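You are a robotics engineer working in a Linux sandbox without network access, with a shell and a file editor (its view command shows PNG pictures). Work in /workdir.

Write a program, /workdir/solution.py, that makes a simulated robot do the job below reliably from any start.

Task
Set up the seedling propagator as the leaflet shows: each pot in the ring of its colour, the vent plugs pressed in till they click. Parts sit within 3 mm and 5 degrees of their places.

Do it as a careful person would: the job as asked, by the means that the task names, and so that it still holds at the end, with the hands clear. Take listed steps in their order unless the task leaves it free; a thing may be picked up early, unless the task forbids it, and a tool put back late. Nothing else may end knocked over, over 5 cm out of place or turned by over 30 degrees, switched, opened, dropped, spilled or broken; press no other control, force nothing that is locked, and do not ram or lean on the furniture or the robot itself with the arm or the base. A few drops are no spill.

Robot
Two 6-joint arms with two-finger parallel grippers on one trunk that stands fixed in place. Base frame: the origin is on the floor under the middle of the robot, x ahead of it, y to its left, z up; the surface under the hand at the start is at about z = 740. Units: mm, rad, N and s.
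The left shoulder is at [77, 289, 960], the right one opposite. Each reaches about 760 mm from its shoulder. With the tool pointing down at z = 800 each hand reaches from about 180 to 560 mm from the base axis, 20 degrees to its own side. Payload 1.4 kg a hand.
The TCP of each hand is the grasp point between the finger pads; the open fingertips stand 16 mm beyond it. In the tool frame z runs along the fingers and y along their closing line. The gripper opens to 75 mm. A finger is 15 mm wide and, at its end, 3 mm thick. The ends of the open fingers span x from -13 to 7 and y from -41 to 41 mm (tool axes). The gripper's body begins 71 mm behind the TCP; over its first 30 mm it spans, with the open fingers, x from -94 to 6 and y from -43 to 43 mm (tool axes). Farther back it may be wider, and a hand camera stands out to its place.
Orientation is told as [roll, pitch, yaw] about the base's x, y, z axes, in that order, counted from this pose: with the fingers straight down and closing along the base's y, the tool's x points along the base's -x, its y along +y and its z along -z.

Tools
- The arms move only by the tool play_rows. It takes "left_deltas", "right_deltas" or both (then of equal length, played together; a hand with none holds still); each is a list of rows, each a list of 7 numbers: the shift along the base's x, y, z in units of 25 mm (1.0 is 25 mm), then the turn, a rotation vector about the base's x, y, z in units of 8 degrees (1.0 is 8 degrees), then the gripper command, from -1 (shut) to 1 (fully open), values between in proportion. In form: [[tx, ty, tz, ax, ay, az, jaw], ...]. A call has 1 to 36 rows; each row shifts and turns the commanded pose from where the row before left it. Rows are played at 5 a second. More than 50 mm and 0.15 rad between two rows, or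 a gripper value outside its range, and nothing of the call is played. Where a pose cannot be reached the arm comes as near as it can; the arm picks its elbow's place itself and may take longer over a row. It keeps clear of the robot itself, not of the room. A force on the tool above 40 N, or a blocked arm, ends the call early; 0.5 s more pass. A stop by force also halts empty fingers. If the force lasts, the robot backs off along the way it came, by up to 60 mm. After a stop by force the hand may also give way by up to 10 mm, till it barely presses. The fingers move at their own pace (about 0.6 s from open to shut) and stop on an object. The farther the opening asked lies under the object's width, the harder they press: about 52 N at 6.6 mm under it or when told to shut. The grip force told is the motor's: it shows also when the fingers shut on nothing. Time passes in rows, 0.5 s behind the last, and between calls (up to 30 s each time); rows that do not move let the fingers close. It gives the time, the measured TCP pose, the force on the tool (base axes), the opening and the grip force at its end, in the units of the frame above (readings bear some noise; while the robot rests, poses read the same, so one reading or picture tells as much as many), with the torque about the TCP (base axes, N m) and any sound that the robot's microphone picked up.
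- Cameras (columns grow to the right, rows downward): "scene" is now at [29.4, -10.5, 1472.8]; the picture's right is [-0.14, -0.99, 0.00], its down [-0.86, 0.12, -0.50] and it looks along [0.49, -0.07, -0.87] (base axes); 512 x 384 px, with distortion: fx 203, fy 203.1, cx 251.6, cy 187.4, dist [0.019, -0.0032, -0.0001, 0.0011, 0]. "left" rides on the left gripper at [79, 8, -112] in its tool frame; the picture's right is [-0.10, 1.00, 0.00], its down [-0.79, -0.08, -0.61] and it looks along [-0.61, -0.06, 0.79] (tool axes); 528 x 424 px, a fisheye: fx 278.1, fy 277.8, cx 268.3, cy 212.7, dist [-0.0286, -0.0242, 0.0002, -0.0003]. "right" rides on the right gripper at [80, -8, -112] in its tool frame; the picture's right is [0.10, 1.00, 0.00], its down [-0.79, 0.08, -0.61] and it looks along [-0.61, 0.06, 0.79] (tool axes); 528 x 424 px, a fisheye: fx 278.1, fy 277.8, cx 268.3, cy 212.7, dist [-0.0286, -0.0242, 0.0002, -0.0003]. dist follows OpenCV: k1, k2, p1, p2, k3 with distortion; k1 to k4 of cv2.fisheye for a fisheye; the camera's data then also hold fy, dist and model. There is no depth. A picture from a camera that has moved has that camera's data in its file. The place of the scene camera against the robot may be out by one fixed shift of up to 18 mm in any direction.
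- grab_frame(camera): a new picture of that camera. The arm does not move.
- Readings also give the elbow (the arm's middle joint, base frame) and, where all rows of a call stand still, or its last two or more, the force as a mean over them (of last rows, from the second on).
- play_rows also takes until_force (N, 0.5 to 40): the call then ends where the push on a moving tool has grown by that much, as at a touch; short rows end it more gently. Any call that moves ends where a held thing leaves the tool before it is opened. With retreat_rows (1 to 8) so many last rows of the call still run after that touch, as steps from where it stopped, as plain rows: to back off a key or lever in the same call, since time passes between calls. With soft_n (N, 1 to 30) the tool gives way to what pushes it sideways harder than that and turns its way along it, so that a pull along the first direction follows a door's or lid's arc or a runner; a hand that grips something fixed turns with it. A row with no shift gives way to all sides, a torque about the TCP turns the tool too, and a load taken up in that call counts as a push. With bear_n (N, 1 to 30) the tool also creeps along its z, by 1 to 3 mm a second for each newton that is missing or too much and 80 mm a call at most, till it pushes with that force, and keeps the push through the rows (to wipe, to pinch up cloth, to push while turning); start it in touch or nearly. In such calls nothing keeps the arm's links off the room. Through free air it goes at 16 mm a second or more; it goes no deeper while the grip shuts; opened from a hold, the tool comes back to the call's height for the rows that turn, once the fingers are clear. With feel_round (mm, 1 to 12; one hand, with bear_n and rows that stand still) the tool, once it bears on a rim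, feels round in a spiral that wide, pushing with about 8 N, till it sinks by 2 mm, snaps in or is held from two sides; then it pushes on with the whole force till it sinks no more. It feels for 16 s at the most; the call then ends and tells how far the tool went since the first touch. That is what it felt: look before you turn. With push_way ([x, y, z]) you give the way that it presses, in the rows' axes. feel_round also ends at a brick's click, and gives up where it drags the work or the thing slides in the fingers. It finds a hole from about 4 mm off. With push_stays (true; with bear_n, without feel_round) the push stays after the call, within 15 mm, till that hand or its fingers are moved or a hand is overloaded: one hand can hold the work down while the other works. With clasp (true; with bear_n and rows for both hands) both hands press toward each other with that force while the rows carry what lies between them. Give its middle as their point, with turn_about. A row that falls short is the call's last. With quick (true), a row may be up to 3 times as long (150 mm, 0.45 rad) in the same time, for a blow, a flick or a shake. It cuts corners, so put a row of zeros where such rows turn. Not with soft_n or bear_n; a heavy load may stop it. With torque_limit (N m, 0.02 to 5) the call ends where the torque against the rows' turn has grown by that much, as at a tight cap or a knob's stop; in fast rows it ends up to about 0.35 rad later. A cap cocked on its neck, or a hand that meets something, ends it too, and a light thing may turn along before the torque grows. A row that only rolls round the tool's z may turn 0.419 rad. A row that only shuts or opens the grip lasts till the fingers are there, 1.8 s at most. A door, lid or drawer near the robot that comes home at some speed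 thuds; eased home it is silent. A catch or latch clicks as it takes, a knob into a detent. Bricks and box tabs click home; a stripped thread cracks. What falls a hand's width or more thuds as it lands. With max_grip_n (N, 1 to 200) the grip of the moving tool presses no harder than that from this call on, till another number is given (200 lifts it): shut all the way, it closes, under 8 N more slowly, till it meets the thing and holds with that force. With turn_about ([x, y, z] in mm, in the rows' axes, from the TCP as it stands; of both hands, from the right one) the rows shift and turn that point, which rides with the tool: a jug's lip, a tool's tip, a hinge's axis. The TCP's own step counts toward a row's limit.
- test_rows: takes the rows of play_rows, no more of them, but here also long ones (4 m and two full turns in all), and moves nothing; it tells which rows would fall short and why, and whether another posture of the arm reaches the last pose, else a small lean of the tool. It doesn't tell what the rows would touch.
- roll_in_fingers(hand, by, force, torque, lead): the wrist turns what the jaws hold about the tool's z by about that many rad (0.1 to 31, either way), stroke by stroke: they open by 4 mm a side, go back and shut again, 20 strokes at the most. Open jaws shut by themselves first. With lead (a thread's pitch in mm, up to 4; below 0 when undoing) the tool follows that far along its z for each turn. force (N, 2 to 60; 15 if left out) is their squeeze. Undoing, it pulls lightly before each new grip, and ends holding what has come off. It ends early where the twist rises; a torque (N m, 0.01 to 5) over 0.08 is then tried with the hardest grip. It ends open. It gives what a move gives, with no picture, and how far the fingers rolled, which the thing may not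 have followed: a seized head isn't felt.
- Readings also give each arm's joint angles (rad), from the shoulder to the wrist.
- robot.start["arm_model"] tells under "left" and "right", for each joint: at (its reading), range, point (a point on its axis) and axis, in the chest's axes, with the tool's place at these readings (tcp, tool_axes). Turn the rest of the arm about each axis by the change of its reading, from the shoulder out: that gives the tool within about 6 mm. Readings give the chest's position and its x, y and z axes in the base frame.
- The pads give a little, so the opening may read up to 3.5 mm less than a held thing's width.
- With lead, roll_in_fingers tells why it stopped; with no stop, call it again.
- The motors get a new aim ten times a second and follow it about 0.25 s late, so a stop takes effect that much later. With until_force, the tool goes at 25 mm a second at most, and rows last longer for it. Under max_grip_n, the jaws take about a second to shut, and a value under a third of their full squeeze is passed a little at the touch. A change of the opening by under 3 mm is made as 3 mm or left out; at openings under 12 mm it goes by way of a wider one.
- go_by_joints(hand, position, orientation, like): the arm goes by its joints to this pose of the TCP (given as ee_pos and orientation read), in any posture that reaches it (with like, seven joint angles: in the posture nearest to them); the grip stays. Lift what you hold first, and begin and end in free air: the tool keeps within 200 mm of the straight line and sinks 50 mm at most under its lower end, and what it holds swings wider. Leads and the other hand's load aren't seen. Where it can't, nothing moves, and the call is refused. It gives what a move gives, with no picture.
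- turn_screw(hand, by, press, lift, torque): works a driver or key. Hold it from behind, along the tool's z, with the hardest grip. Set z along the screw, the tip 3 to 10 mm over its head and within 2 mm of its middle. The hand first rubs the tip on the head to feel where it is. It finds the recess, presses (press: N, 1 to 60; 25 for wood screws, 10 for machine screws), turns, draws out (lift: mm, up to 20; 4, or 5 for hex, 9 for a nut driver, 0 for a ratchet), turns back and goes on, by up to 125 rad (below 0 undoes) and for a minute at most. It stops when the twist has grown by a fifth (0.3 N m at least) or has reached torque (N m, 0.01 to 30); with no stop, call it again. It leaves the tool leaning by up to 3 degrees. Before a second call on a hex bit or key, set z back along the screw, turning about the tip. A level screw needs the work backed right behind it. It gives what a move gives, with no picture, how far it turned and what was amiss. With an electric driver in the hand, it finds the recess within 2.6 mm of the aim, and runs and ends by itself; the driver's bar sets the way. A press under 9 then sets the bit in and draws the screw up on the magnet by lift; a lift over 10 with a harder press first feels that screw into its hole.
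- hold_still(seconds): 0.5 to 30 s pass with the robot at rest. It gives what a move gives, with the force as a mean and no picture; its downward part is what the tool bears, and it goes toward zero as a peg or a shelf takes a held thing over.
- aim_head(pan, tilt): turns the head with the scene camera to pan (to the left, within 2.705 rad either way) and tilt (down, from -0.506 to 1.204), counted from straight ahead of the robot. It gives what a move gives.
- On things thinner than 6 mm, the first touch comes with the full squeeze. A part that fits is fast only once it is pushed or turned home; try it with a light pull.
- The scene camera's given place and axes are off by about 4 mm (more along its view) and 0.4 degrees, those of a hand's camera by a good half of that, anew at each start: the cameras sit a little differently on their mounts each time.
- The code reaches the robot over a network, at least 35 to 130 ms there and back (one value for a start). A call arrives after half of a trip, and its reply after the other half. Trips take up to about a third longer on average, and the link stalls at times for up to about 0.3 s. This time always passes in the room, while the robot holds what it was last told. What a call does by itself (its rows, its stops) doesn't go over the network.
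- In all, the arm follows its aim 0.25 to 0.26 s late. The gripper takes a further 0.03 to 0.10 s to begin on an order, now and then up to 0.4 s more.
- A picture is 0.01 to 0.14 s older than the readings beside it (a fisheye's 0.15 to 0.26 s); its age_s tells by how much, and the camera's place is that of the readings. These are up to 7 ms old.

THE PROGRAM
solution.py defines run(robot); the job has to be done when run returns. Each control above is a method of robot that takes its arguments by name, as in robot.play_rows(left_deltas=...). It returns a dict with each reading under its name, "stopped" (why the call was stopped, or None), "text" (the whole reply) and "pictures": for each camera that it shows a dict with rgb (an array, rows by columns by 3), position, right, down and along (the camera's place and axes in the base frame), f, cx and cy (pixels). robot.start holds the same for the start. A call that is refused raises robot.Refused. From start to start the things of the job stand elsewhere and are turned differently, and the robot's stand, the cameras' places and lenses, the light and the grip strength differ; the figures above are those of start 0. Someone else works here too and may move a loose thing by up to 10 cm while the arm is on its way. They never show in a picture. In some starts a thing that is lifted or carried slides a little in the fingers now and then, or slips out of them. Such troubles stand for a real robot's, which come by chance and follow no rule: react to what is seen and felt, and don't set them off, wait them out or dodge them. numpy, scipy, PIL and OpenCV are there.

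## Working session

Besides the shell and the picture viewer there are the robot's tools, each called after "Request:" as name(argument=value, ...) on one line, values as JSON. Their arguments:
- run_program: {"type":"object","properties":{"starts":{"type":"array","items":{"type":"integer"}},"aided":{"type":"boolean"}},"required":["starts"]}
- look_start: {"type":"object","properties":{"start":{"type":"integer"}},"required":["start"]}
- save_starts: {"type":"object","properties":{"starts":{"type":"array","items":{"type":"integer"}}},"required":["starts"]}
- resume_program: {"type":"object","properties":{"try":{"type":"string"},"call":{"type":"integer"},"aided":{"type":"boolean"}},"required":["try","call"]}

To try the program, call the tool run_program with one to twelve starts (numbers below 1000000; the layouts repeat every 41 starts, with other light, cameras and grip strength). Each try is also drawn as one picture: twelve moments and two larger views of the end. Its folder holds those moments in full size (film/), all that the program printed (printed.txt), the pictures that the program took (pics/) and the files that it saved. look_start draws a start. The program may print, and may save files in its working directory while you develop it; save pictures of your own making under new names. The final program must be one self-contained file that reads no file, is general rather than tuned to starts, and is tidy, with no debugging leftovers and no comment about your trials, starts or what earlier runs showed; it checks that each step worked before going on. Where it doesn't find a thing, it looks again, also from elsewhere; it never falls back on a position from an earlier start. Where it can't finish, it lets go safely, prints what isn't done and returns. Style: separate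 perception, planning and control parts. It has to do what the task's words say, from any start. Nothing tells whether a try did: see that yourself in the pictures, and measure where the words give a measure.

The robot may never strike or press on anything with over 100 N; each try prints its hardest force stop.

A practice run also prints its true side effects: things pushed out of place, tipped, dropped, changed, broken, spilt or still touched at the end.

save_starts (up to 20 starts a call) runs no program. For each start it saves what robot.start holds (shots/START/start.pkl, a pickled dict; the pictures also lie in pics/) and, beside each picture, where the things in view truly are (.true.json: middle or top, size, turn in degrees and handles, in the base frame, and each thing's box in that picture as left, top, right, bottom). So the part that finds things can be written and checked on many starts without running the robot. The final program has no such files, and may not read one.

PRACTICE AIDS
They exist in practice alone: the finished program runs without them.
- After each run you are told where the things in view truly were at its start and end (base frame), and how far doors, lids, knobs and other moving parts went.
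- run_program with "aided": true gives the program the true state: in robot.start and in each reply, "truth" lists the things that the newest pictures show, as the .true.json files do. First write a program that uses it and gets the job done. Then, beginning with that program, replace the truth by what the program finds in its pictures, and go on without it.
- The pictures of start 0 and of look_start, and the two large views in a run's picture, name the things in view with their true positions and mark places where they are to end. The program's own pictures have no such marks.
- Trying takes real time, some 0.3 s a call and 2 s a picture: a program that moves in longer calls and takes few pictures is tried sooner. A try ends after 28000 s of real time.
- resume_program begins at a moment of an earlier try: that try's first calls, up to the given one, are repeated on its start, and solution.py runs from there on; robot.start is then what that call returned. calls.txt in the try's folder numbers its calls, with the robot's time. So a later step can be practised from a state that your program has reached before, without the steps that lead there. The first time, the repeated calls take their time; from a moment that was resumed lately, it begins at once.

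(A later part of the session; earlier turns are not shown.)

Request:
run_program(starts=[246,247,248,249,250,251,252,253], aided=true)

```text
start 246: the program ran to its end; ended at 812 s after 472 calls; force stops 0; side effects: none; picture: runs/043_start246/film.png
truly, at the start (base frame, mm): green water tray middle [534.0, 18.0, 757.0], turned 86.0 degrees; grey pot rack middle [478.0, -238.0, 762.0], turned -9.0 degrees; clear dome middle [644.0, 265.0, 790.0], turned 29.0 degrees; orange seedling pot middle [284.0, -409.0, 774.0], turned 91.0 degrees; white seedling pot middle [303.0, -332.0, 773.0], turned 23.0 degrees; blue seedling pot middle [482.0, -369.0, 774.0], turned 145.0 degrees; yellow seedling pot middle [388.0, -355.0, 773.0], turned 88.0 degrees; black gauge tube middle [374.0, 205.0, 762.0], turned -93.0 degrees; orange float middle [352.0, 103.0, 773.0], turned 80.0 degrees; red vent plug middle [344.0, -164.0, 750.0], turned 85.0 degrees; red vent plug middle [321.0, 248.0, 750.0], turned 52.0 degrees; orange seal ring middle [425.0, -725.0, 742.0], turned 90.0 degrees; sealed seedling dish middle [345.0, 420.0, 748.0], turned 90.0 degrees; moss brick middle [465.0, 420.0, 748.0], turned -2.0 degrees; green filter cap middle [530.0, -720.0, 778.0], turned -90.0 degrees; yellow filter screen middle [425.0, -805.0, 769.0], turned 90.0 degrees
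truly, at the end (base frame, mm): green water tray middle [436.0, -37.0, 757.0], turned 0.0 degrees; grey pot rack middle [436.0, -36.0, 766.0], turned 1.0 degrees; clear dome middle [435.0, -36.0, 816.0], turned 0.0 degrees; orange seedling pot middle [380.0, -64.0, 778.0], turned -179.0 degrees; white seedling pot middle [492.0, -64.0, 777.0], turned 98.0 degrees; blue seedling pot middle [380.0, -10.0, 778.0], turned -109.0 degrees; yellow seedling pot middle [492.0, -7.0, 777.0], turned 177.0 degrees; black gauge tube middle [436.0, -37.0, 766.0], turned -152.0 degrees; orange float middle [437.0, -37.0, 781.0], turned 50.0 degrees; red vent plug middle [490.0, -36.0, 848.0], turned 10.0 degrees; red vent plug middle [380.0, -36.0, 848.0], turned 38.0 degrees; sealed seedling dish middle [345.0, 420.0, 748.0], turned 90.0 degrees; white seedling box right front ear middle [317.0, 513.0, 741.0], turned to -0.0 degrees (shut 90.0, open 0.0); white seedling box right side middle [406.0, 513.0, 741.0], turned to 0.0 degrees (shut 90.0, open 0.0); white seedling box inner wall middle [271.0, 620.0, 741.0], turned to 0.0 degrees (shut 90.0, open 0.0); white seedling box wall top middle [295.0, 620.0, 741.0], turned to -0.0 degrees (shut 90.0, open 0.0)
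truly, parts that move: white seedling box right front ear turns from 90 (shut) to 0 (open) degrees: -0 at the start, -0 to -0 on the way, -0 at the end; white seedling box right side turns from 90 (shut) to 0 (open) degrees: 0 at the start, 0 to 0 on the way, 0 at the end; white seedling box inner wall turns from 90 (shut) to 0 (open) degrees: 0 at the start, 0 to 0 on the way, 0 at the end; white seedling box wall top turns from 90 (shut) to 0 (open) degrees: -0 at the start, -0 to -0 on the way, -0 at the end; white seedling box right back ear turns from 90 (shut) to 0 (open) degrees: 0 at the start, 0 to 0 on the way, 0 at the end; white seedling box right lid wing turns from 90 (shut) to 0 (open) degrees: 0 at the start, 0 to 0 on the way, 0 at the end
The propagator is set up.

start 247: the program ran to its end; ended at 865 s after 480 calls; force stops 0; side effects: none; picture: runs/043_start247/film.png
truly, at the start (base frame, mm): green water tray middle [525.0, -190.0, 757.0], turned -90.0 degrees; grey pot rack middle [619.0, -465.0, 762.0], turned -104.0 degrees; clear dome middle [637.0, 87.0, 790.0], turned 12.0 degrees; orange seedling pot middle [681.0, -240.0, 774.0], turned 50.0 degrees; white seedling pot middle [372.0, -227.0, 773.0], turned -69.0 degrees; blue seedling pot middle [490.0, -406.0, 774.0], turned 135.0 degrees; yellow seedling pot middle [653.0, -153.0, 773.0], turned 172.0 degrees; black gauge tube middle [415.0, -301.0, 762.0], turned -142.0 degrees; orange float middle [363.0, -133.0, 773.0], turned 81.0 degrees; red vent plug middle [360.0, -76.0, 750.0], turned 11.0 degrees; red vent plug middle [423.0, 76.0, 750.0], turned 33.0 degrees; sealed seedling dish middle [445.0, 270.0, 748.0], turned 90.0 degrees; white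 seedling box right front ear middle [417.0, 363.0, 741.0], turned to -0.0 degrees (shut 90.0, open 0.0); moss brick middle [565.0, 270.0, 748.0], turned -2.0 degrees; white seedling box right side middle [506.0, 363.0, 741.0], turned to 0.0 degrees (shut 90.0, open 0.0); white seedling box right back ear middle [593.0, 363.0, 741.0], turned to 0.0 degrees (shut 90.0, open 0.0)
truly, at the end (base frame, mm): green water tray middle [525.0, -190.0, 757.0], turned -90.0 degrees; grey pot rack middle [524.0, -189.0, 766.0], turned -90.0 degrees; clear dome middle [525.0, -191.0, 816.0], turned 90.0 degrees; orange seedling pot middle [498.0, -135.0, 778.0], turned 36.0 degrees; white seedling pot middle [496.0, -246.0, 777.0], turned -83.0 degrees; blue seedling pot middle [552.0, -132.0, 778.0], turned -180.0 degrees; yellow seedling pot middle [550.0, -247.0, 777.0], turned -158.0 degrees; black gauge tube middle [524.0, -190.0, 766.0], turned -126.0 degrees; red vent plug middle [525.0, -136.0, 848.0], turned 27.0 degrees; red vent plug middle [525.0, -246.0, 848.0], turned -40.0 degrees; white seedling box inner wall middle [372.0, 470.0, 741.0], turned to 0.0 degrees (shut 90.0, open 0.0); white seedling box wall top middle [395.0, 470.0, 741.0], turned to -0.0 degrees (shut 90.0, open 0.0); white seedling box front wall middle [419.0, 470.0, 741.0], turned to -0.0 degrees (shut 90.0, open 0.0); white seedling box right front ear middle [417.0, 363.0, 741.0], turned to -0.0 degrees (shut 90.0, open 0.0); white seedling box left front ear middle [417.0, 577.0, 741.0], turned to -0.0 degrees (shut 90.0, open 0.0); sealed seedling dish middle [445.0, 270.0, 748.0], turned 90.0 degrees
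truly, parts that move: white seedling box right front ear turns from 90 (shut) to 0 (open) degrees: -0 at the start, -0 to -0 on the way, -0 at the end; white seedling box right side turns from 90 (shut) to 0 (open) degrees: 0 at the start, 0 to 0 on the way, 0 at the end; white seedling box right back ear turns from 90 (shut) to 0 (open) degrees: 0 at the start, 0 to 0 on the way, 0 at the end; white seedling box inner wall turns from 90 (shut) to 0 (open) degrees: 0 at the start, 0 to 0 on the way, 0 at the end; white seedling box wall top turns from 90 (shut) to 0 (open) degrees: -0 at the start, -0 to -0 on the way, -0 at the end; white seedling box front wall turns from 90 (shut) to 0 (open) degrees: -0 at the start, -0 to -0 on the way, -0 at the end; white seedling box left front ear turns from 90 (shut) to 0 (open) degrees: -0 at the start, -0 to -0 on the way, -0 at the end; white seedling box right lid wing turns from 90 (shut) to 0 (open) degrees: 0 at the start, 0 to 0 on the way, 0 at the end
Trying again: the plug is not where it was.
The propagator is set up.

start 248: the program ran to its end; ended at 782 s after 446 calls; force stops 0; side effects: none; picture: runs/043_start248/film.png
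truly, at the start (base frame, mm): green water tray middle [507.0, -182.0, 757.0], turned 174.0 degrees; grey pot rack middle [634.0, -429.0, 762.0], turned -82.0 degrees; clear dome middle [506.0, 85.0, 790.0], turned -22.0 degrees; orange seedling pot middle [410.0, -322.0, 774.0], turned -123.0 degrees; white seedling pot middle [427.0, -434.0, 773.0], turned -92.0 degrees; blue seedling pot middle [409.0, -510.0, 774.0], turned -66.0 degrees; yellow seedling pot middle [305.0, -512.0, 773.0], turned 18.0 degrees; black gauge tube middle [297.0, -316.0, 762.0], turned 15.0 degrees; orange float middle [256.0, -91.0, 773.0], turned 65.0 degrees; red vent plug middle [333.0, -251.0, 750.0], turned 15.0 degrees; red vent plug middle [264.0, -14.0, 750.0], turned 95.0 degrees; sealed seedling dish middle [345.0, 270.0, 748.0], turned 90.0 degrees; moss brick middle [465.0, 270.0, 748.0], turned -2.0 degrees; white seedling box right front ear middle [317.0, 363.0, 741.0], turned to -0.0 degrees (shut 90.0, open 0.0); white seedling box right side middle [406.0, 363.0, 741.0], turned to 0.0 degrees (shut 90.0, open 0.0)
truly, at the end (base frame, mm): green water tray middle [507.0, -182.0, 757.0], turned 174.0 degrees; grey pot rack middle [506.0, -182.0, 766.0], turned -6.0 degrees; clear dome middle [508.0, -182.0, 816.0], turned -6.0 degrees; orange seedling pot middle [448.0, -203.0, 778.0], turned -114.0 degrees; white seedling pot middle [559.0, -215.0, 777.0], turned -8.0 degrees; blue seedling pot middle [454.0, -150.0, 778.0], turned 18.0 degrees; yellow seedling pot middle [565.0, -162.0, 777.0], turned 102.0 degrees; black gauge tube middle [506.0, -183.0, 766.0], turned 156.0 degrees; orange float middle [507.0, -183.0, 781.0], turned 44.0 degrees; red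 vent plug middle [562.0, -188.0, 848.0], turned -80.0 degrees; red vent plug middle [453.0, -177.0, 848.0], turned 43.0 degrees; white seedling box inner wall middle [271.0, 470.0, 741.0], turned to 0.0 degrees (shut 90.0, open 0.0); white seedling box wall top middle [295.0, 470.0, 741.0], turned to -0.0 degrees (shut 90.0, open 0.0); white seedling box front wall middle [319.0, 470.0, 741.0], turned to -0.0 degrees (shut 90.0, open 0.0); white seedling box right front ear middle [317.0, 363.0, 741.0], turned to -0.0 degrees (shut 90.0, open 0.0); white seedling box left front ear middle [317.0, 577.0, 741.0], turned to -0.0 degrees (shut 90.0, open 0.0)
truly, parts that move: white seedling box right front ear turns from 90 (shut) to 0 (open) degrees: -0 at the start, -0 to -0 on the way, -0 at the end; white seedling box right side turns from 90 (shut) to 0 (open) degrees: 0 at the start, 0 to 0 on the way, 0 at the end; white seedling box inner wall turns from 90 (shut) to 0 (open) degrees: 0 at the start, 0 to 0 on the way, 0 at the end; white seedling box wall top turns from 90 (shut) to 0 (open) degrees: -0 at the start, -0 to -0 on the way, -0 at the end; white seedling box front wall turns from 90 (shut) to 0 (open) degrees: -0 at the start, -0 to -0 on the way, -0 at the end; white seedling box left front ear turns from 90 (shut) to 0 (open) degrees: -0 at the start, -0 to -0 on the way, -0 at the end; white seedling box right back ear turns from 90 (shut) to 0 (open) degrees: 0 at the start, 0 to 0 on the way, 0 at the end; white seedling box back wall turns from 90 (shut) to 0 (open) degrees: -0 at the start, -0 to -0 on the way, -0 at the end
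The propagator is set up.

start 249: the program ran to its end; ended at 794 s after 461 calls; force stops 0; side effects: none; picture: runs/043_start249/film.png
truly, at the start (base frame, mm): green water tray middle [369.0, 19.0, 757.0], turned 99.0 degrees; grey pot rack middle [487.0, -209.0, 762.0], turned 9.0 degrees; clear dome middle [481.0, 266.0, 790.0], turned -12.0 degrees; orange seedling pot middle [218.0, -24.0, 774.0], turned -53.0 degrees; white seedling pot middle [539.0, 108.0, 773.0], turned 93.0 degrees; blue seedling pot middle [349.0, -322.0, 774.0], turned -42.0 degrees; yellow seedling pot middle [508.0, -322.0, 773.0], turned 95.0 degrees; black gauge tube middle [303.0, 191.0, 762.0], turned 167.0 degrees; orange float middle [224.0, 143.0, 773.0], turned 108.0 degrees; red vent plug middle [314.0, 271.0, 750.0], turned 133.0 degrees; red vent plug middle [267.0, 379.0, 750.0], turned -50.0 degrees; sealed seedling dish middle [295.0, 470.0, 748.0], turned 90.0 degrees; orange seal ring middle [375.0, -675.0, 742.0], turned 90.0 degrees; moss brick middle [415.0, 470.0, 748.0], turned -2.0 degrees; green filter cap middle [480.0, -670.0, 778.0], turned -90.0 degrees; yellow filter screen middle [375.0, -755.0, 769.0], turned 90.0 degrees
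truly, at the end (base frame, mm): green water tray middle [368.0, 19.0, 757.0], turned 99.0 degrees; grey pot rack middle [368.0, 20.0, 766.0], turned -81.0 degrees; clear dome middle [369.0, 20.0, 816.0], turned -81.0 degrees; orange seedling pot middle [333.0, 70.0, 778.0], turned -75.0 degrees; white seedling pot middle [351.0, -41.0, 777.0], turned 57.0 degrees; blue seedling pot middle [385.0, 79.0, 778.0], turned -18.0 degrees; yellow seedling pot middle [404.0, -30.0, 777.0], turned 119.0 degrees; black gauge tube middle [369.0, 19.0, 766.0], turned -141.0 degrees; orange float middle [369.0, 19.0, 781.0], turned 12.0 degrees; red vent plug middle [360.0, 74.0, 848.0], turned 141.0 degrees; red vent plug middle [377.0, -35.0, 848.0], turned -161.0 degrees; sealed seedling dish middle [295.0, 470.0, 748.0], turned 90.0 degrees; white seedling box right front ear middle [267.0, 563.0, 741.0], turned to -0.0 degrees (shut 90.0, open 0.0); moss brick middle [415.0, 470.0, 748.0], turned -2.0 degrees; white seedling box right side middle [356.0, 563.0, 741.0], turned to 0.0 degrees (shut 90.0, open 0.0); white seedling box inner wall middle [221.0, 670.0, 741.0], turned to 0.0 degrees (shut 90.0, open 0.0)
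truly, parts that move: white seedling box right front ear turns from 90 (shut) to 0 (open) degrees: -0 at the start, -0 to -0 on the way, -0 at the end; white seedling box right side turns from 90 (shut) to 0 (open) degrees: 0 at the start, 0 to 0 on the way, 0 at the end; white seedling box inner wall turns from 90 (shut) to 0 (open) degrees: 0 at the start, 0 to 0 on the way, 0 at the end; white seedling box right back ear turns from 90 (shut) to 0 (open) degrees: 0 at the start, 0 to 0 on the way, 0 at the end; white seedling box right lid wing turns from 90 (shut) to 0 (open) degrees: 0 at the start, 0 to 0 on the way, 0 at the end
The propagator is set up.

start 250: the program ran to its end; ended at 840 s after 472 calls; force stops 0; side effects: none; picture: runs/043_start250/film.png
truly, at the start (base frame, mm): green water tray middle [358.0, -118.0, 757.0], turned 102.0 degrees; grey pot rack middle [516.0, -341.0, 762.0], turned 86.0 degrees; clear dome middle [363.0, 228.0, 790.0], turned 164.0 degrees; orange seedling pot middle [267.0, -289.0, 774.0], turned 12.0 degrees; white seedling pot middle [514.0, -168.0, 773.0], turned 109.0 degrees; blue seedling pot middle [278.0, -400.0, 774.0], turned -71.0 degrees; yellow seedling pot middle [413.0, -305.0, 773.0], turned 78.0 degrees; black gauge tube middle [201.0, -56.0, 762.0], turned -128.0 degrees; orange float middle [239.0, 87.0, 773.0], turned 119.0 degrees; red vent plug middle [423.0, 85.0, 750.0], turned -171.0 degrees; red vent plug middle [508.0, -66.0, 750.0], turned 0.0 degrees; sealed seedling dish middle [295.0, 370.0, 748.0], turned 90.0 degrees; moss brick middle [415.0, 370.0, 748.0], turned -2.0 degrees; propagator leaflet middle [687.0, 8.0, 873.0], turned -97.0 degrees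; white seedling box right side middle [356.0, 463.0, 741.0], turned to 0.0 degrees (shut 90.0, open 0.0); white seedling box right front ear middle [267.0, 463.0, 741.0], turned to -0.0 degrees (shut 90.0, open 0.0)
truly, at the end (base frame, mm): green water tray middle [358.0, -118.0, 757.0], turned 101.0 degrees; grey pot rack middle [358.0, -118.0, 766.0], turned 102.0 degrees; clear dome middle [357.0, -117.0, 816.0], turned 101.0 degrees; orange seedling pot middle [397.0, -166.0, 778.0], turned -51.0 degrees; white seedling pot middle [373.0, -57.0, 777.0], turned 150.0 degrees; blue seedling pot middle [342.0, -178.0, 778.0], turned -15.0 degrees; yellow seedling pot middle [319.0, -69.0, 777.0], turned 119.0 degrees; black gauge tube middle [358.0, -119.0, 766.0], turned 161.0 degrees; orange float middle [359.0, -118.0, 781.0], turned 41.0 degrees; red vent plug middle [346.0, -64.0, 848.0], turned 154.0 degrees; red vent plug middle [368.0, -171.0, 848.0], turned -32.0 degrees; white seedling box right front ear middle [267.0, 463.0, 741.0], turned to -0.0 degrees (shut 90.0, open 0.0); sealed seedling dish middle [295.0, 370.0, 748.0], turned 90.0 degrees; white seedling box right side middle [356.0, 463.0, 741.0], turned to 0.0 degrees (shut 90.0, open 0.0); white seedling box inner wall middle [222.0, 570.0, 741.0], turned to 0.0 degrees (shut 90.0, open 0.0); white seedling box wall top middle [245.0, 570.0, 741.0], turned to -0.0 degrees (shut 90.0, open 0.0)
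truly, parts that move: white seedling box right side turns from 90 (shut) to 0 (open) degrees: 0 at the start, 0 to 0 on the way, 0 at the end; white seedling box right front ear turns from 90 (shut) to 0 (open) degrees: -0 at the start, -0 to -0 on the way, -0 at the end; white seedling box inner wall turns from 90 (shut) to 0 (open) degrees: 0 at the start, 0 to 0 on the way, 0 at the end; white seedling box wall top turns from 90 (shut) to 0 (open) degrees: -0 at the start, -0 to -0 on the way, -0 at the end; white seedling box right back ear turns from 90 (shut) to 0 (open) degrees: 0 at the start, 0 to 0 on the way, 0 at the end; white seedling box right lid wing turns from 90 (shut) to 0 (open) degrees: 0 at the start, 0 to 0 on the way, 0 at the end
The propagator is set up.

start 251: the program ran to its end; ended at 1288 s after 793 calls; force stops 0; side effects: none; picture: runs/043_start251/film.png
truly, at the start (base frame, mm): green water tray middle [650.0, -119.0, 757.0], turned -158.0 degrees; grey pot rack middle [711.0, -406.0, 762.0], turned 153.0 degrees; clear dome middle [705.0, 143.0, 790.0], turned -133.0 degrees; orange seedling pot middle [488.0, -72.0, 774.0], turned -84.0 degrees; white seedling pot middle [483.0, -211.0, 773.0], turned -56.0 degrees; blue seedling pot middle [441.0, -292.0, 774.0], turned 50.0 degrees; yellow seedling pot middle [504.0, -390.0, 773.0], turned -51.0 degrees; black gauge tube middle [398.0, -42.0, 762.0], turned 74.0 degrees; orange float middle [472.0, 71.0, 773.0], turned 74.0 degrees; red vent plug middle [546.0, 54.0, 750.0], turned 151.0 degrees; red vent plug middle [530.0, 125.0, 750.0], turned -13.0 degrees; white seedling box inner wall middle [422.0, 520.0, 741.0], turned to 0.0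 degrees (shut 90.0, open 0.0); white seedling box wall top middle [445.0, 520.0, 741.0], turned to -0.0 degrees (shut 90.0, open 0.0); white seedling box right front ear middle [467.0, 413.0, 741.0], turned to -0.0 degrees (shut 90.0, open 0.0); white seedling box front wall middle [469.0, 520.0, 741.0], turned to -0.0 degrees (shut 90.0, open 0.0); sealed seedling dish middle [495.0, 320.0, 748.0], turned 90.0 degrees
truly, at the end (base frame, mm): green water tray middle [604.0, -195.0, 757.0], turned -89.0 degrees; grey pot rack middle [604.0, -196.0, 766.0], turned -89.0 degrees; clear dome middle [603.0, -196.0, 816.0], turned -89.0 degrees; orange seedling pot middle [577.0, -140.0, 778.0], turned -99.0 degrees; white seedling pot middle [578.0, -253.0, 777.0], turned -71.0 degrees; blue seedling pot middle [629.0, -140.0, 778.0], turned 80.0 degrees; yellow seedling pot middle [631.0, -250.0, 777.0], turned -51.0 degrees; black gauge tube middle [603.0, -196.0, 766.0], turned 48.0 degrees; orange float middle [603.0, -197.0, 781.0], turned 47.0 degrees; red vent plug middle [604.0, -251.0, 848.0], turned 106.0 degrees; red vent plug middle [602.0, -141.0, 848.0], turned -71.0 degrees; white seedling box inner wall middle [422.0, 520.0, 741.0], turned to 0.0 degrees (shut 90.0, open 0.0); white seedling box wall top middle [445.0, 520.0, 741.0], turned to -0.0 degrees (shut 90.0, open 0.0); white seedling box right front ear middle [467.0, 413.0, 741.0], turned to -0.0 degrees (shut 90.0, open 0.0); white seedling box front wall middle [469.0, 520.0, 741.0], turned to -0.0 degrees (shut 90.0, open 0.0); sealed seedling dish middle [495.0, 320.0, 748.0], turned 90.0 degrees
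truly, parts that move: white seedling box inner wall turns from 90 (shut) to 0 (open) degrees: 0 at the start, 0 to 0 on the way, 0 at the end; white seedling box wall top turns from 90 (shut) to 0 (open) degrees: -0 at the start, -0 to -0 on the way, -0 at the end; white seedling box right front ear turns from 90 (shut) to 0 (open) degrees: -0 at the start, -0 to -0 on the way, -0 at the end; white seedling box front wall turns from 90 (shut) to 0 (open) degrees: -0 at the start, -0 to -0 on the way, -0 at the end; white seedling box right side turns from 90 (shut) to 0 (open) degrees: 0 at the start, 0 to 0 on the way, 0 at the end; white seedling box right back ear turns from 90 (shut) to 0 (open) degrees: 0 at the start, 0 to 0 on the way, 0 at the end; white seedling box right lid wing turns from 90 (shut) to 0 (open) degrees: 0 at the start, 0 to 0 on the way, 0 at the end
The propagator is set up.

start 252: the program ran to its end; ended at 822 s after 490 calls; force stops 0; side effects: none; picture: runs/043_start252/film.png
truly, at the start (base frame, mm): green water tray middle [532.0, -111.0, 757.0], turned 149.0 degrees; grey pot rack middle [626.0, -439.0, 762.0], turned -177.0 degrees; clear dome middle [591.0, 134.0, 790.0], turned 92.0 degrees; orange seedling pot middle [386.0, -313.0, 774.0], turned -73.0 degrees; white seedling pot middle [457.0, -308.0, 773.0], turned 98.0 degrees; blue seedling pot middle [304.0, -176.0, 774.0], turned 174.0 degrees; yellow seedling pot middle [463.0, -387.0, 773.0], turned 57.0 degrees; black gauge tube middle [348.0, 13.0, 762.0], turned 14.0 degrees; orange float middle [271.0, 2.0, 773.0], turned 63.0 degrees; red vent plug middle [331.0, 113.0, 750.0], turned -22.0 degrees; red vent plug middle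 [310.0, 177.0, 750.0], turned 174.0 degrees; sealed seedling dish middle [345.0, 320.0, 748.0], turned 90.0 degrees; moss brick middle [465.0, 320.0, 748.0], turned -2.0 degrees; white seedling box right front ear middle [317.0, 413.0, 741.0], turned to -0.0 degrees (shut 90.0, open 0.0); white seedling box right side middle [406.0, 413.0, 741.0], turned to 0.0 degrees (shut 90.0, open 0.0); white seedling box right back ear middle [493.0, 413.0, 741.0], turned to 0.0 degrees (shut 90.0, open 0.0)
truly, at the end (base frame, mm): green water tray middle [532.0, -111.0, 757.0], turned 149.0 degrees; grey pot rack middle [533.0, -111.0, 766.0], turned -30.0 degrees; clear dome middle [532.0, -112.0, 816.0], turned -31.0 degrees; orange seedling pot middle [471.0, -105.0, 778.0], turned 2.0 degrees; white seedling pot middle [569.0, -162.0, 777.0], turned 130.0 degrees; blue seedling pot middle [498.0, -61.0, 778.0], turned -156.0 degrees; yellow seedling pot middle [593.0, -117.0, 777.0], turned 101.0 degrees; black gauge tube middle [532.0, -112.0, 766.0], turned 30.0 degrees; orange float middle [533.0, -112.0, 781.0], turned 17.0 degrees; red vent plug middle [484.0, -84.0, 848.0], turned -54.0 degrees; red vent plug middle [579.0, -140.0, 848.0], turned 128.0 degrees; white seedling box right front ear middle [317.0, 413.0, 741.0], turned to -0.0 degrees (shut 90.0, open 0.0); white seedling box inner wall middle [272.0, 520.0, 741.0], turned to 0.0 degrees (shut 90.0, open 0.0); white seedling box wall top middle [295.0, 520.0, 741.0], turned to -0.0 degrees (shut 90.0, open 0.0); white seedling box front wall middle [319.0, 520.0, 741.0], turned to -0.0 degrees (shut 90.0, open 0.0); sealed seedling dish middle [345.0, 320.0, 748.0], turned 90.0 degrees
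truly, parts that move: white seedling box right front ear turns from 90 (shut) to 0 (open) degrees: -0 at the start, -0 to -0 on the way, -0 at the end; white seedling box right side turns from 90 (shut) to 0 (open) degrees: 0 at the start, 0 to 0 on the way, 0 at the end; white seedling box right back ear turns from 90 (shut) to 0 (open) degrees: 0 at the start, 0 to 0 on the way, 0 at the end; white seedling box inner wall turns from 90 (shut) to 0 (open) degrees: 0 at the start, 0 to 0 on the way, 0 at the end; white seedling box wall top turns from 90 (shut) to 0 (open) degrees: -0 at the start, -0 to -0 on the way, -0 at the end; white seedling box front wall turns from 90 (shut) to 0 (open) degrees: -0 at the start, -0 to -0 on the way, -0 at the end; white seedling box right lid wing turns from 90 (shut) to 0 (open) degrees: 0 at the start, 0 to 0 on the way, 0 at the end
The propagator is set up.

start 253: the program ran to its end; ended at 923 s after 545 calls; force stops 0; side effects: none; picture: runs/043_start253/film.png
truly, at the start (base frame, mm): green water tray middle [493.0, -18.0, 757.0], turned -177.0 degrees; grey pot rack middle [492.0, -309.0, 762.0], turned 72.0 degrees; clear dome middle [524.0, 206.0, 790.0], turned 26.0 degrees; orange seedling pot middle [280.0, -309.0, 774.0], turned 28.0 degrees; white seedling pot middle [317.0, -203.0, 773.0], turned -17.0 degrees; blue seedling pot middle [307.0, -400.0, 774.0], turned -63.0 degrees; yellow seedling pot middle [296.0, -64.0, 773.0], turned 37.0 degrees; black gauge tube middle [246.0, -205.0, 762.0], turned 24.0 degrees; orange float middle [347.0, 142.0, 773.0], turned 101.0 degrees; red vent plug middle [316.0, 227.0, 750.0], turned -131.0 degrees; red vent plug middle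 [281.0, 6.0, 750.0], turned -34.0 degrees; sealed seedling dish middle [345.0, 370.0, 748.0], turned 90.0 degrees; moss brick middle [465.0, 370.0, 748.0], turned -2.0 degrees; white seedling box right front ear middle [317.0, 463.0, 741.0], turned to -0.0 degrees (shut 90.0, open 0.0); white seedling box right side middle [406.0, 463.0, 741.0], turned to 0.0 degrees (shut 90.0, open 0.0); white seedling box right back ear middle [493.0, 463.0, 741.0], turned to 0.0 degrees (shut 90.0, open 0.0)
truly, at the end (base frame, mm): green water tray middle [493.0, -18.0, 757.0], turned -177.0 degrees; grey pot rack middle [493.0, -18.0, 766.0], turned -177.0 degrees; clear dome middle [492.0, -19.0, 816.0], turned 3.0 degrees; orange seedling pot middle [546.0, 12.0, 778.0], turned 121.0 degrees; white seedling pot middle [435.0, 5.0, 777.0], turned 16.0 degrees; blue seedling pot middle [552.0, -43.0, 778.0], turned 60.0 degrees; yellow seedling pot middle [438.0, -49.0, 777.0], turned 71.0 degrees; black gauge tube middle [493.0, -18.0, 766.0], turned 35.0 degrees; orange float middle [493.0, -18.0, 781.0], turned 86.0 degrees; red vent plug middle [437.0, -22.0, 848.0], turned -128.0 degrees; red vent plug middle [547.0, -16.0, 848.0], turned -2.0 degrees; white seedling box right front ear middle [317.0, 463.0, 741.0], turned to -0.0 degrees (shut 90.0, open 0.0); sealed seedling dish middle [345.0, 370.0, 748.0], turned 90.0 degrees; white seedling box inner wall middle [271.0, 570.0, 741.0], turned to 0.0 degrees (shut 90.0, open 0.0); white seedling box wall top middle [295.0, 570.0, 741.0], turned to -0.0 degrees (shut 90.0, open 0.0); white seedling box front wall middle [319.0, 570.0, 741.0], turned to -0.0 degrees (shut 90.0, open 0.0)
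truly, parts that move: white seedling box right front ear turns from 90 (shut) to 0 (open) degrees: -0 at the start, -0 to -0 on the way, -0 at the end; white seedling box right side turns from 90 (shut) to 0 (open) degrees: 0 at the start, 0 to 0 on the way, 0 at the end; white seedling box right back ear turns from 90 (shut) to 0 (open) degrees: 0 at the start, 0 to 0 on the way, 0 at the end; white seedling box inner wall turns from 90 (shut) to 0 (open) degrees: 0 at the start, 0 to 0 on the way, 0 at the end; white seedling box wall top turns from 90 (shut) to 0 (open) degrees: -0 at the start, -0 to -0 on the way, -0 at the end; white seedling box front wall turns from 90 (shut) to 0 (open) degrees: -0 at the start, -0 to -0 on the way, -0 at the end; white seedling box right lid wing turns from 90 (shut) to 0 (open) degrees: 0 at the start, 0 to 0 on the way, 0 at the end
The propagator is set up.
```

```bash
cd /workdir; export OMP_NUM_THREADS=1 OPENBLAS_NUM_THREADS=1; python tmp/final.py 043 2>&1 | cut -c1-220; python tmp/pottray.py 043 | head -4;  python tmp/pottray2.py 043;  grep -h "centred" runs/043*/dbg.txt | cut -c1-120; python tmp/sum.py 043 | sed -E 's/ S:(rack|dome) (END.*)?$//' | awk '/^043/ || /\[|S:|AGAIN|d[0-9.]+ .*d[0-9.]+/' | cut -c1-260
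```

```text
043_start246 rack 1.0 dome 1.4 tube 1.0/0.0 t0 float 1.0/1.0 t0 y 1.1/3.0 t0 w 2.0/0.0 t0 b 0.5/0.0 t0 o 0.5/0.0 t0
043_start247 rack 1.4 dome 1.0 tube 1.0/1.0 t0 float 0.0/1.0 t0 y 2.2/2.2 t0 w 1.4/2.0 t0 b 1.4/2.0 t0 o 2.2/1.0 t0
043_start248 rack 1.0 dome 1.0 tube 1.0/1.4 t0 float 1.0/1.0 t0 y 1.1/1.1 t0 w 0.3/0.9 t0 b 1.1/0.7 t0 o 0.5/0.5 t0
043_start249 rack 1.0 dome 1.4 tube 1.4/1.0 t0 float 0.0/1.0 t0 y 1.2/2.2 t0 w 1.7/1.0 t0 b 1.1/1.0 t0 o 1.2/0.4 t0
043_start250 rack 0.0 dome 1.4 tube 1.0/1.0 t0 float 1.4/1.0 t0 y 1.0/2.0 t0 w 0.7/1.2 t0 b 1.3/0.2 t0 o 1.5/2.6 t0
043_start251 rack 1.0 dome 1.4 tube 1.0/1.4 t0 float 1.0/2.2 t0 y 1.8/1.1 t0 w 0.5/1.5 t0 b 1.1/1.8 t0 o 1.1/1.1 t0
043_start252 rack 1.0 dome 1.0 tube 1.4/1.0 t0 float 1.0/1.4 t0 y 2.4/1.0 t0 w 1.1/3.1 t0 b 1.4/2.0 t0 o 1.4/1.0 t0
043_start253 rack 0.0 dome 1.4 tube 0.0/0.0 t0 float 0.0/0.0 t0 y 1.2/1.2 t0 w 1.2/1.2 t0 b 1.9/1.9 t0 o 1.5/1.5 t0
(32, 3, 4)
down true [-0.15  0.07] [1.14 0.84] est [0.3  0.03] [1.17 0.96] err [ 0.45 -0.04] [1.27 0.56] vs end [1.45 0.96] pct [1.17 2.   2.52 2.83]
released true [-0.09  0.06] [1.44 0.76] est [-0.15 -0.01] [0.88 0.72] err [-0.06 -0.06] [0.98 0.53] vs end [0.49 0.3 ] pct [1.2  2.56 2.84 3.  ]
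end true [-0.19  0.1 ] [1.3  0.82] est [-0.31  0.11] [1.2  0.77] err [-0.12  0.01] [0.84 0.64] vs end [0. 0.] pct [1.16 2.23 3.   3.07]
(32, 2, 10)
down now along ~ est,z,lean,1 [ 0.71  0.96  1.19 -0.19] res 0.81 raw 1.27
down released along ~ est,z,lean,1 [-0.08  0.2   1.6   0.25] res 1.25 raw 2.2
  across [ 0.14 -0.24  0.07] 0.75
  mean [-0.15  0.07  0.3   0.03  0.08 -0.21  0.06  0.19 47.88  0.94] sd [ 1.14  0.84  1.17  0.96  0.77  0.4   0.12  0.39 10.36  0.75]
released now along ~ est,z,lean,1 [ 1.15  0.49  1.05 -0.02] res 0.86 raw 0.98
released released along ~ est,z,lean,1 [ 1.15  0.49  1.05 -0.02] res 0.86 raw 0.98
  across [0.86 0.82 0.06] 0.48
  mean [-0.09  0.06 -0.15 -0.01  0.47 -0.12  0.01  0.   47.88  0.  ] sd [ 1.44  0.76  0.88  0.72  1.04  0.42  0.2   0.   10.36  0.  ]
 499.7 centred [ 0.4 -0.  -0.7][ 0.2 -0.4  0. ] [1.3 1.6 0. ] -1.53
 314.4 centred [-0.  -0.1  0.2][ 0.2  0.1 -0. ] [1.1 0.8 0. ] -0.81
 379.5 centred [-2.3  0.1 -1.7][0.1 0.  0. ] [0.9 1.1 0. ] -1.08
 440.3 centred [ 0.5  0.6 -2. ][ 0.1  0.  -0. ] [-0.  -0.8  0. ] 0.73
 504.1 centred [ 0.2  0.1 -0.6][ 0.5 -0.9 -0. ] [ 0.  -1.1  0. ] -0.15
 371.5 centred [-0.1  1.6 -0.5][ 0.1  0.2 -0. ] [-0.5  0.4  0. ] 0.04
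 352.0 centred [ 0.3 -0.3 -0.4][ 0.5  0.4 -0. ] [ 1.3 -0.3  0. ] 0.07
 406.4 centred [-0.1 -0.5  0.1][-0.1  0.   0. ] [ 0.5 -0.7  0. ] -0.59
 470.7 centred [-1.2 -0.7 -2.3][-0.3  0.5 -0. ] [ 0.7 -0.5  0. ] 0.53
 534.7 centred [-0.3 -1.1 -1.3][-0.2  0.2  0. ] [-0.1 -0.4  0. ] 0.21
 377.6 centred [-0.4  0.5 -1.5][-0.5  0.5  0. ] [ 0.4 -0.3  0. ] 0.43
 432.8 centred [-0.1  0.1 -1.3][-0.1  0.2  0. ] [0.7 0.2 0. ] 0.42
 494.3 centred [-0.4  0.4 -1.3][ 0.2 -0.3 -0. ] [ 0.2 -0.2  0. ] 0.4
 565.1 centred [-0.3 -0.2 -1.2][-0.2  0.3  0. ] [ 0.2 -0.4  0. ] 0.16
 759.8 centred [-0.5  0.  -0.9][ 0.1  0.1 -0. ] [1.  0.1 0. ] 0.18
 874.4 centred [-0.2  0.2 -0.1][ 0.1 -0.3  0. ] [1.4 1.  0. ] -0.97
 475.5 centred [ 0.2 -0.3 -3.7][ 0.2  0.3 -0. ] [-0.4 -0.1  0. ] 2.63
 547.6 centred [-0.1 -0.5 -2.1][-0.3  0.2 -0. ] [-0.5 -0.2  0. ] 1.09
 423.0 centred [-0.2 -0.3 -0.2][-0.2  0.2  0. ] [ 0.3 -0.4  0. ] -0.33
 491.3 centred [ 0.7  0.2 -2.9][-0.1  0.2  0. ] [ 0.6 -0.8  0. ] 0.81
 544.2 centred [ 0.6  0.1 -1.5][-0.1  0.1  0. ] [ 0.8 -0.4  0. ] 0.08
 614.2 centred [-3.3 -0.6 -4.8][-0.2  0.3  0. ] [ 0.7 -0.8  0. ] 0.12
043_start246 
043_start247 
   661 plug r28/15(0.1) AGAIN [the plug is not where it was] S:plug reloc 
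043_start248 
   158 tube r22/10(0.3) .. d17.9 . d1.06 r2.01 ok 
   376 orange pot r42/10(0.2) . d1.57 r0.8 S:orange ok 
043_start249 
    59 rack r7/15(0.2) ... d4.86 . d1.14 r1.46 ok 
   635 plug l28/10(0.0) ... d7.08 . d6.72 . d1.73 P9 r1.01 ok 
043_start250 
043_start251 
   189 rack r7/45(7.5) ...... d10.5 . d6.48 .... d6.19 .... d5.14 r4.77 
043_start252 
043_start253 
    63 rack r7/15(0.4) ..... d4.59 .. d1.71 r1.67 ok 
```

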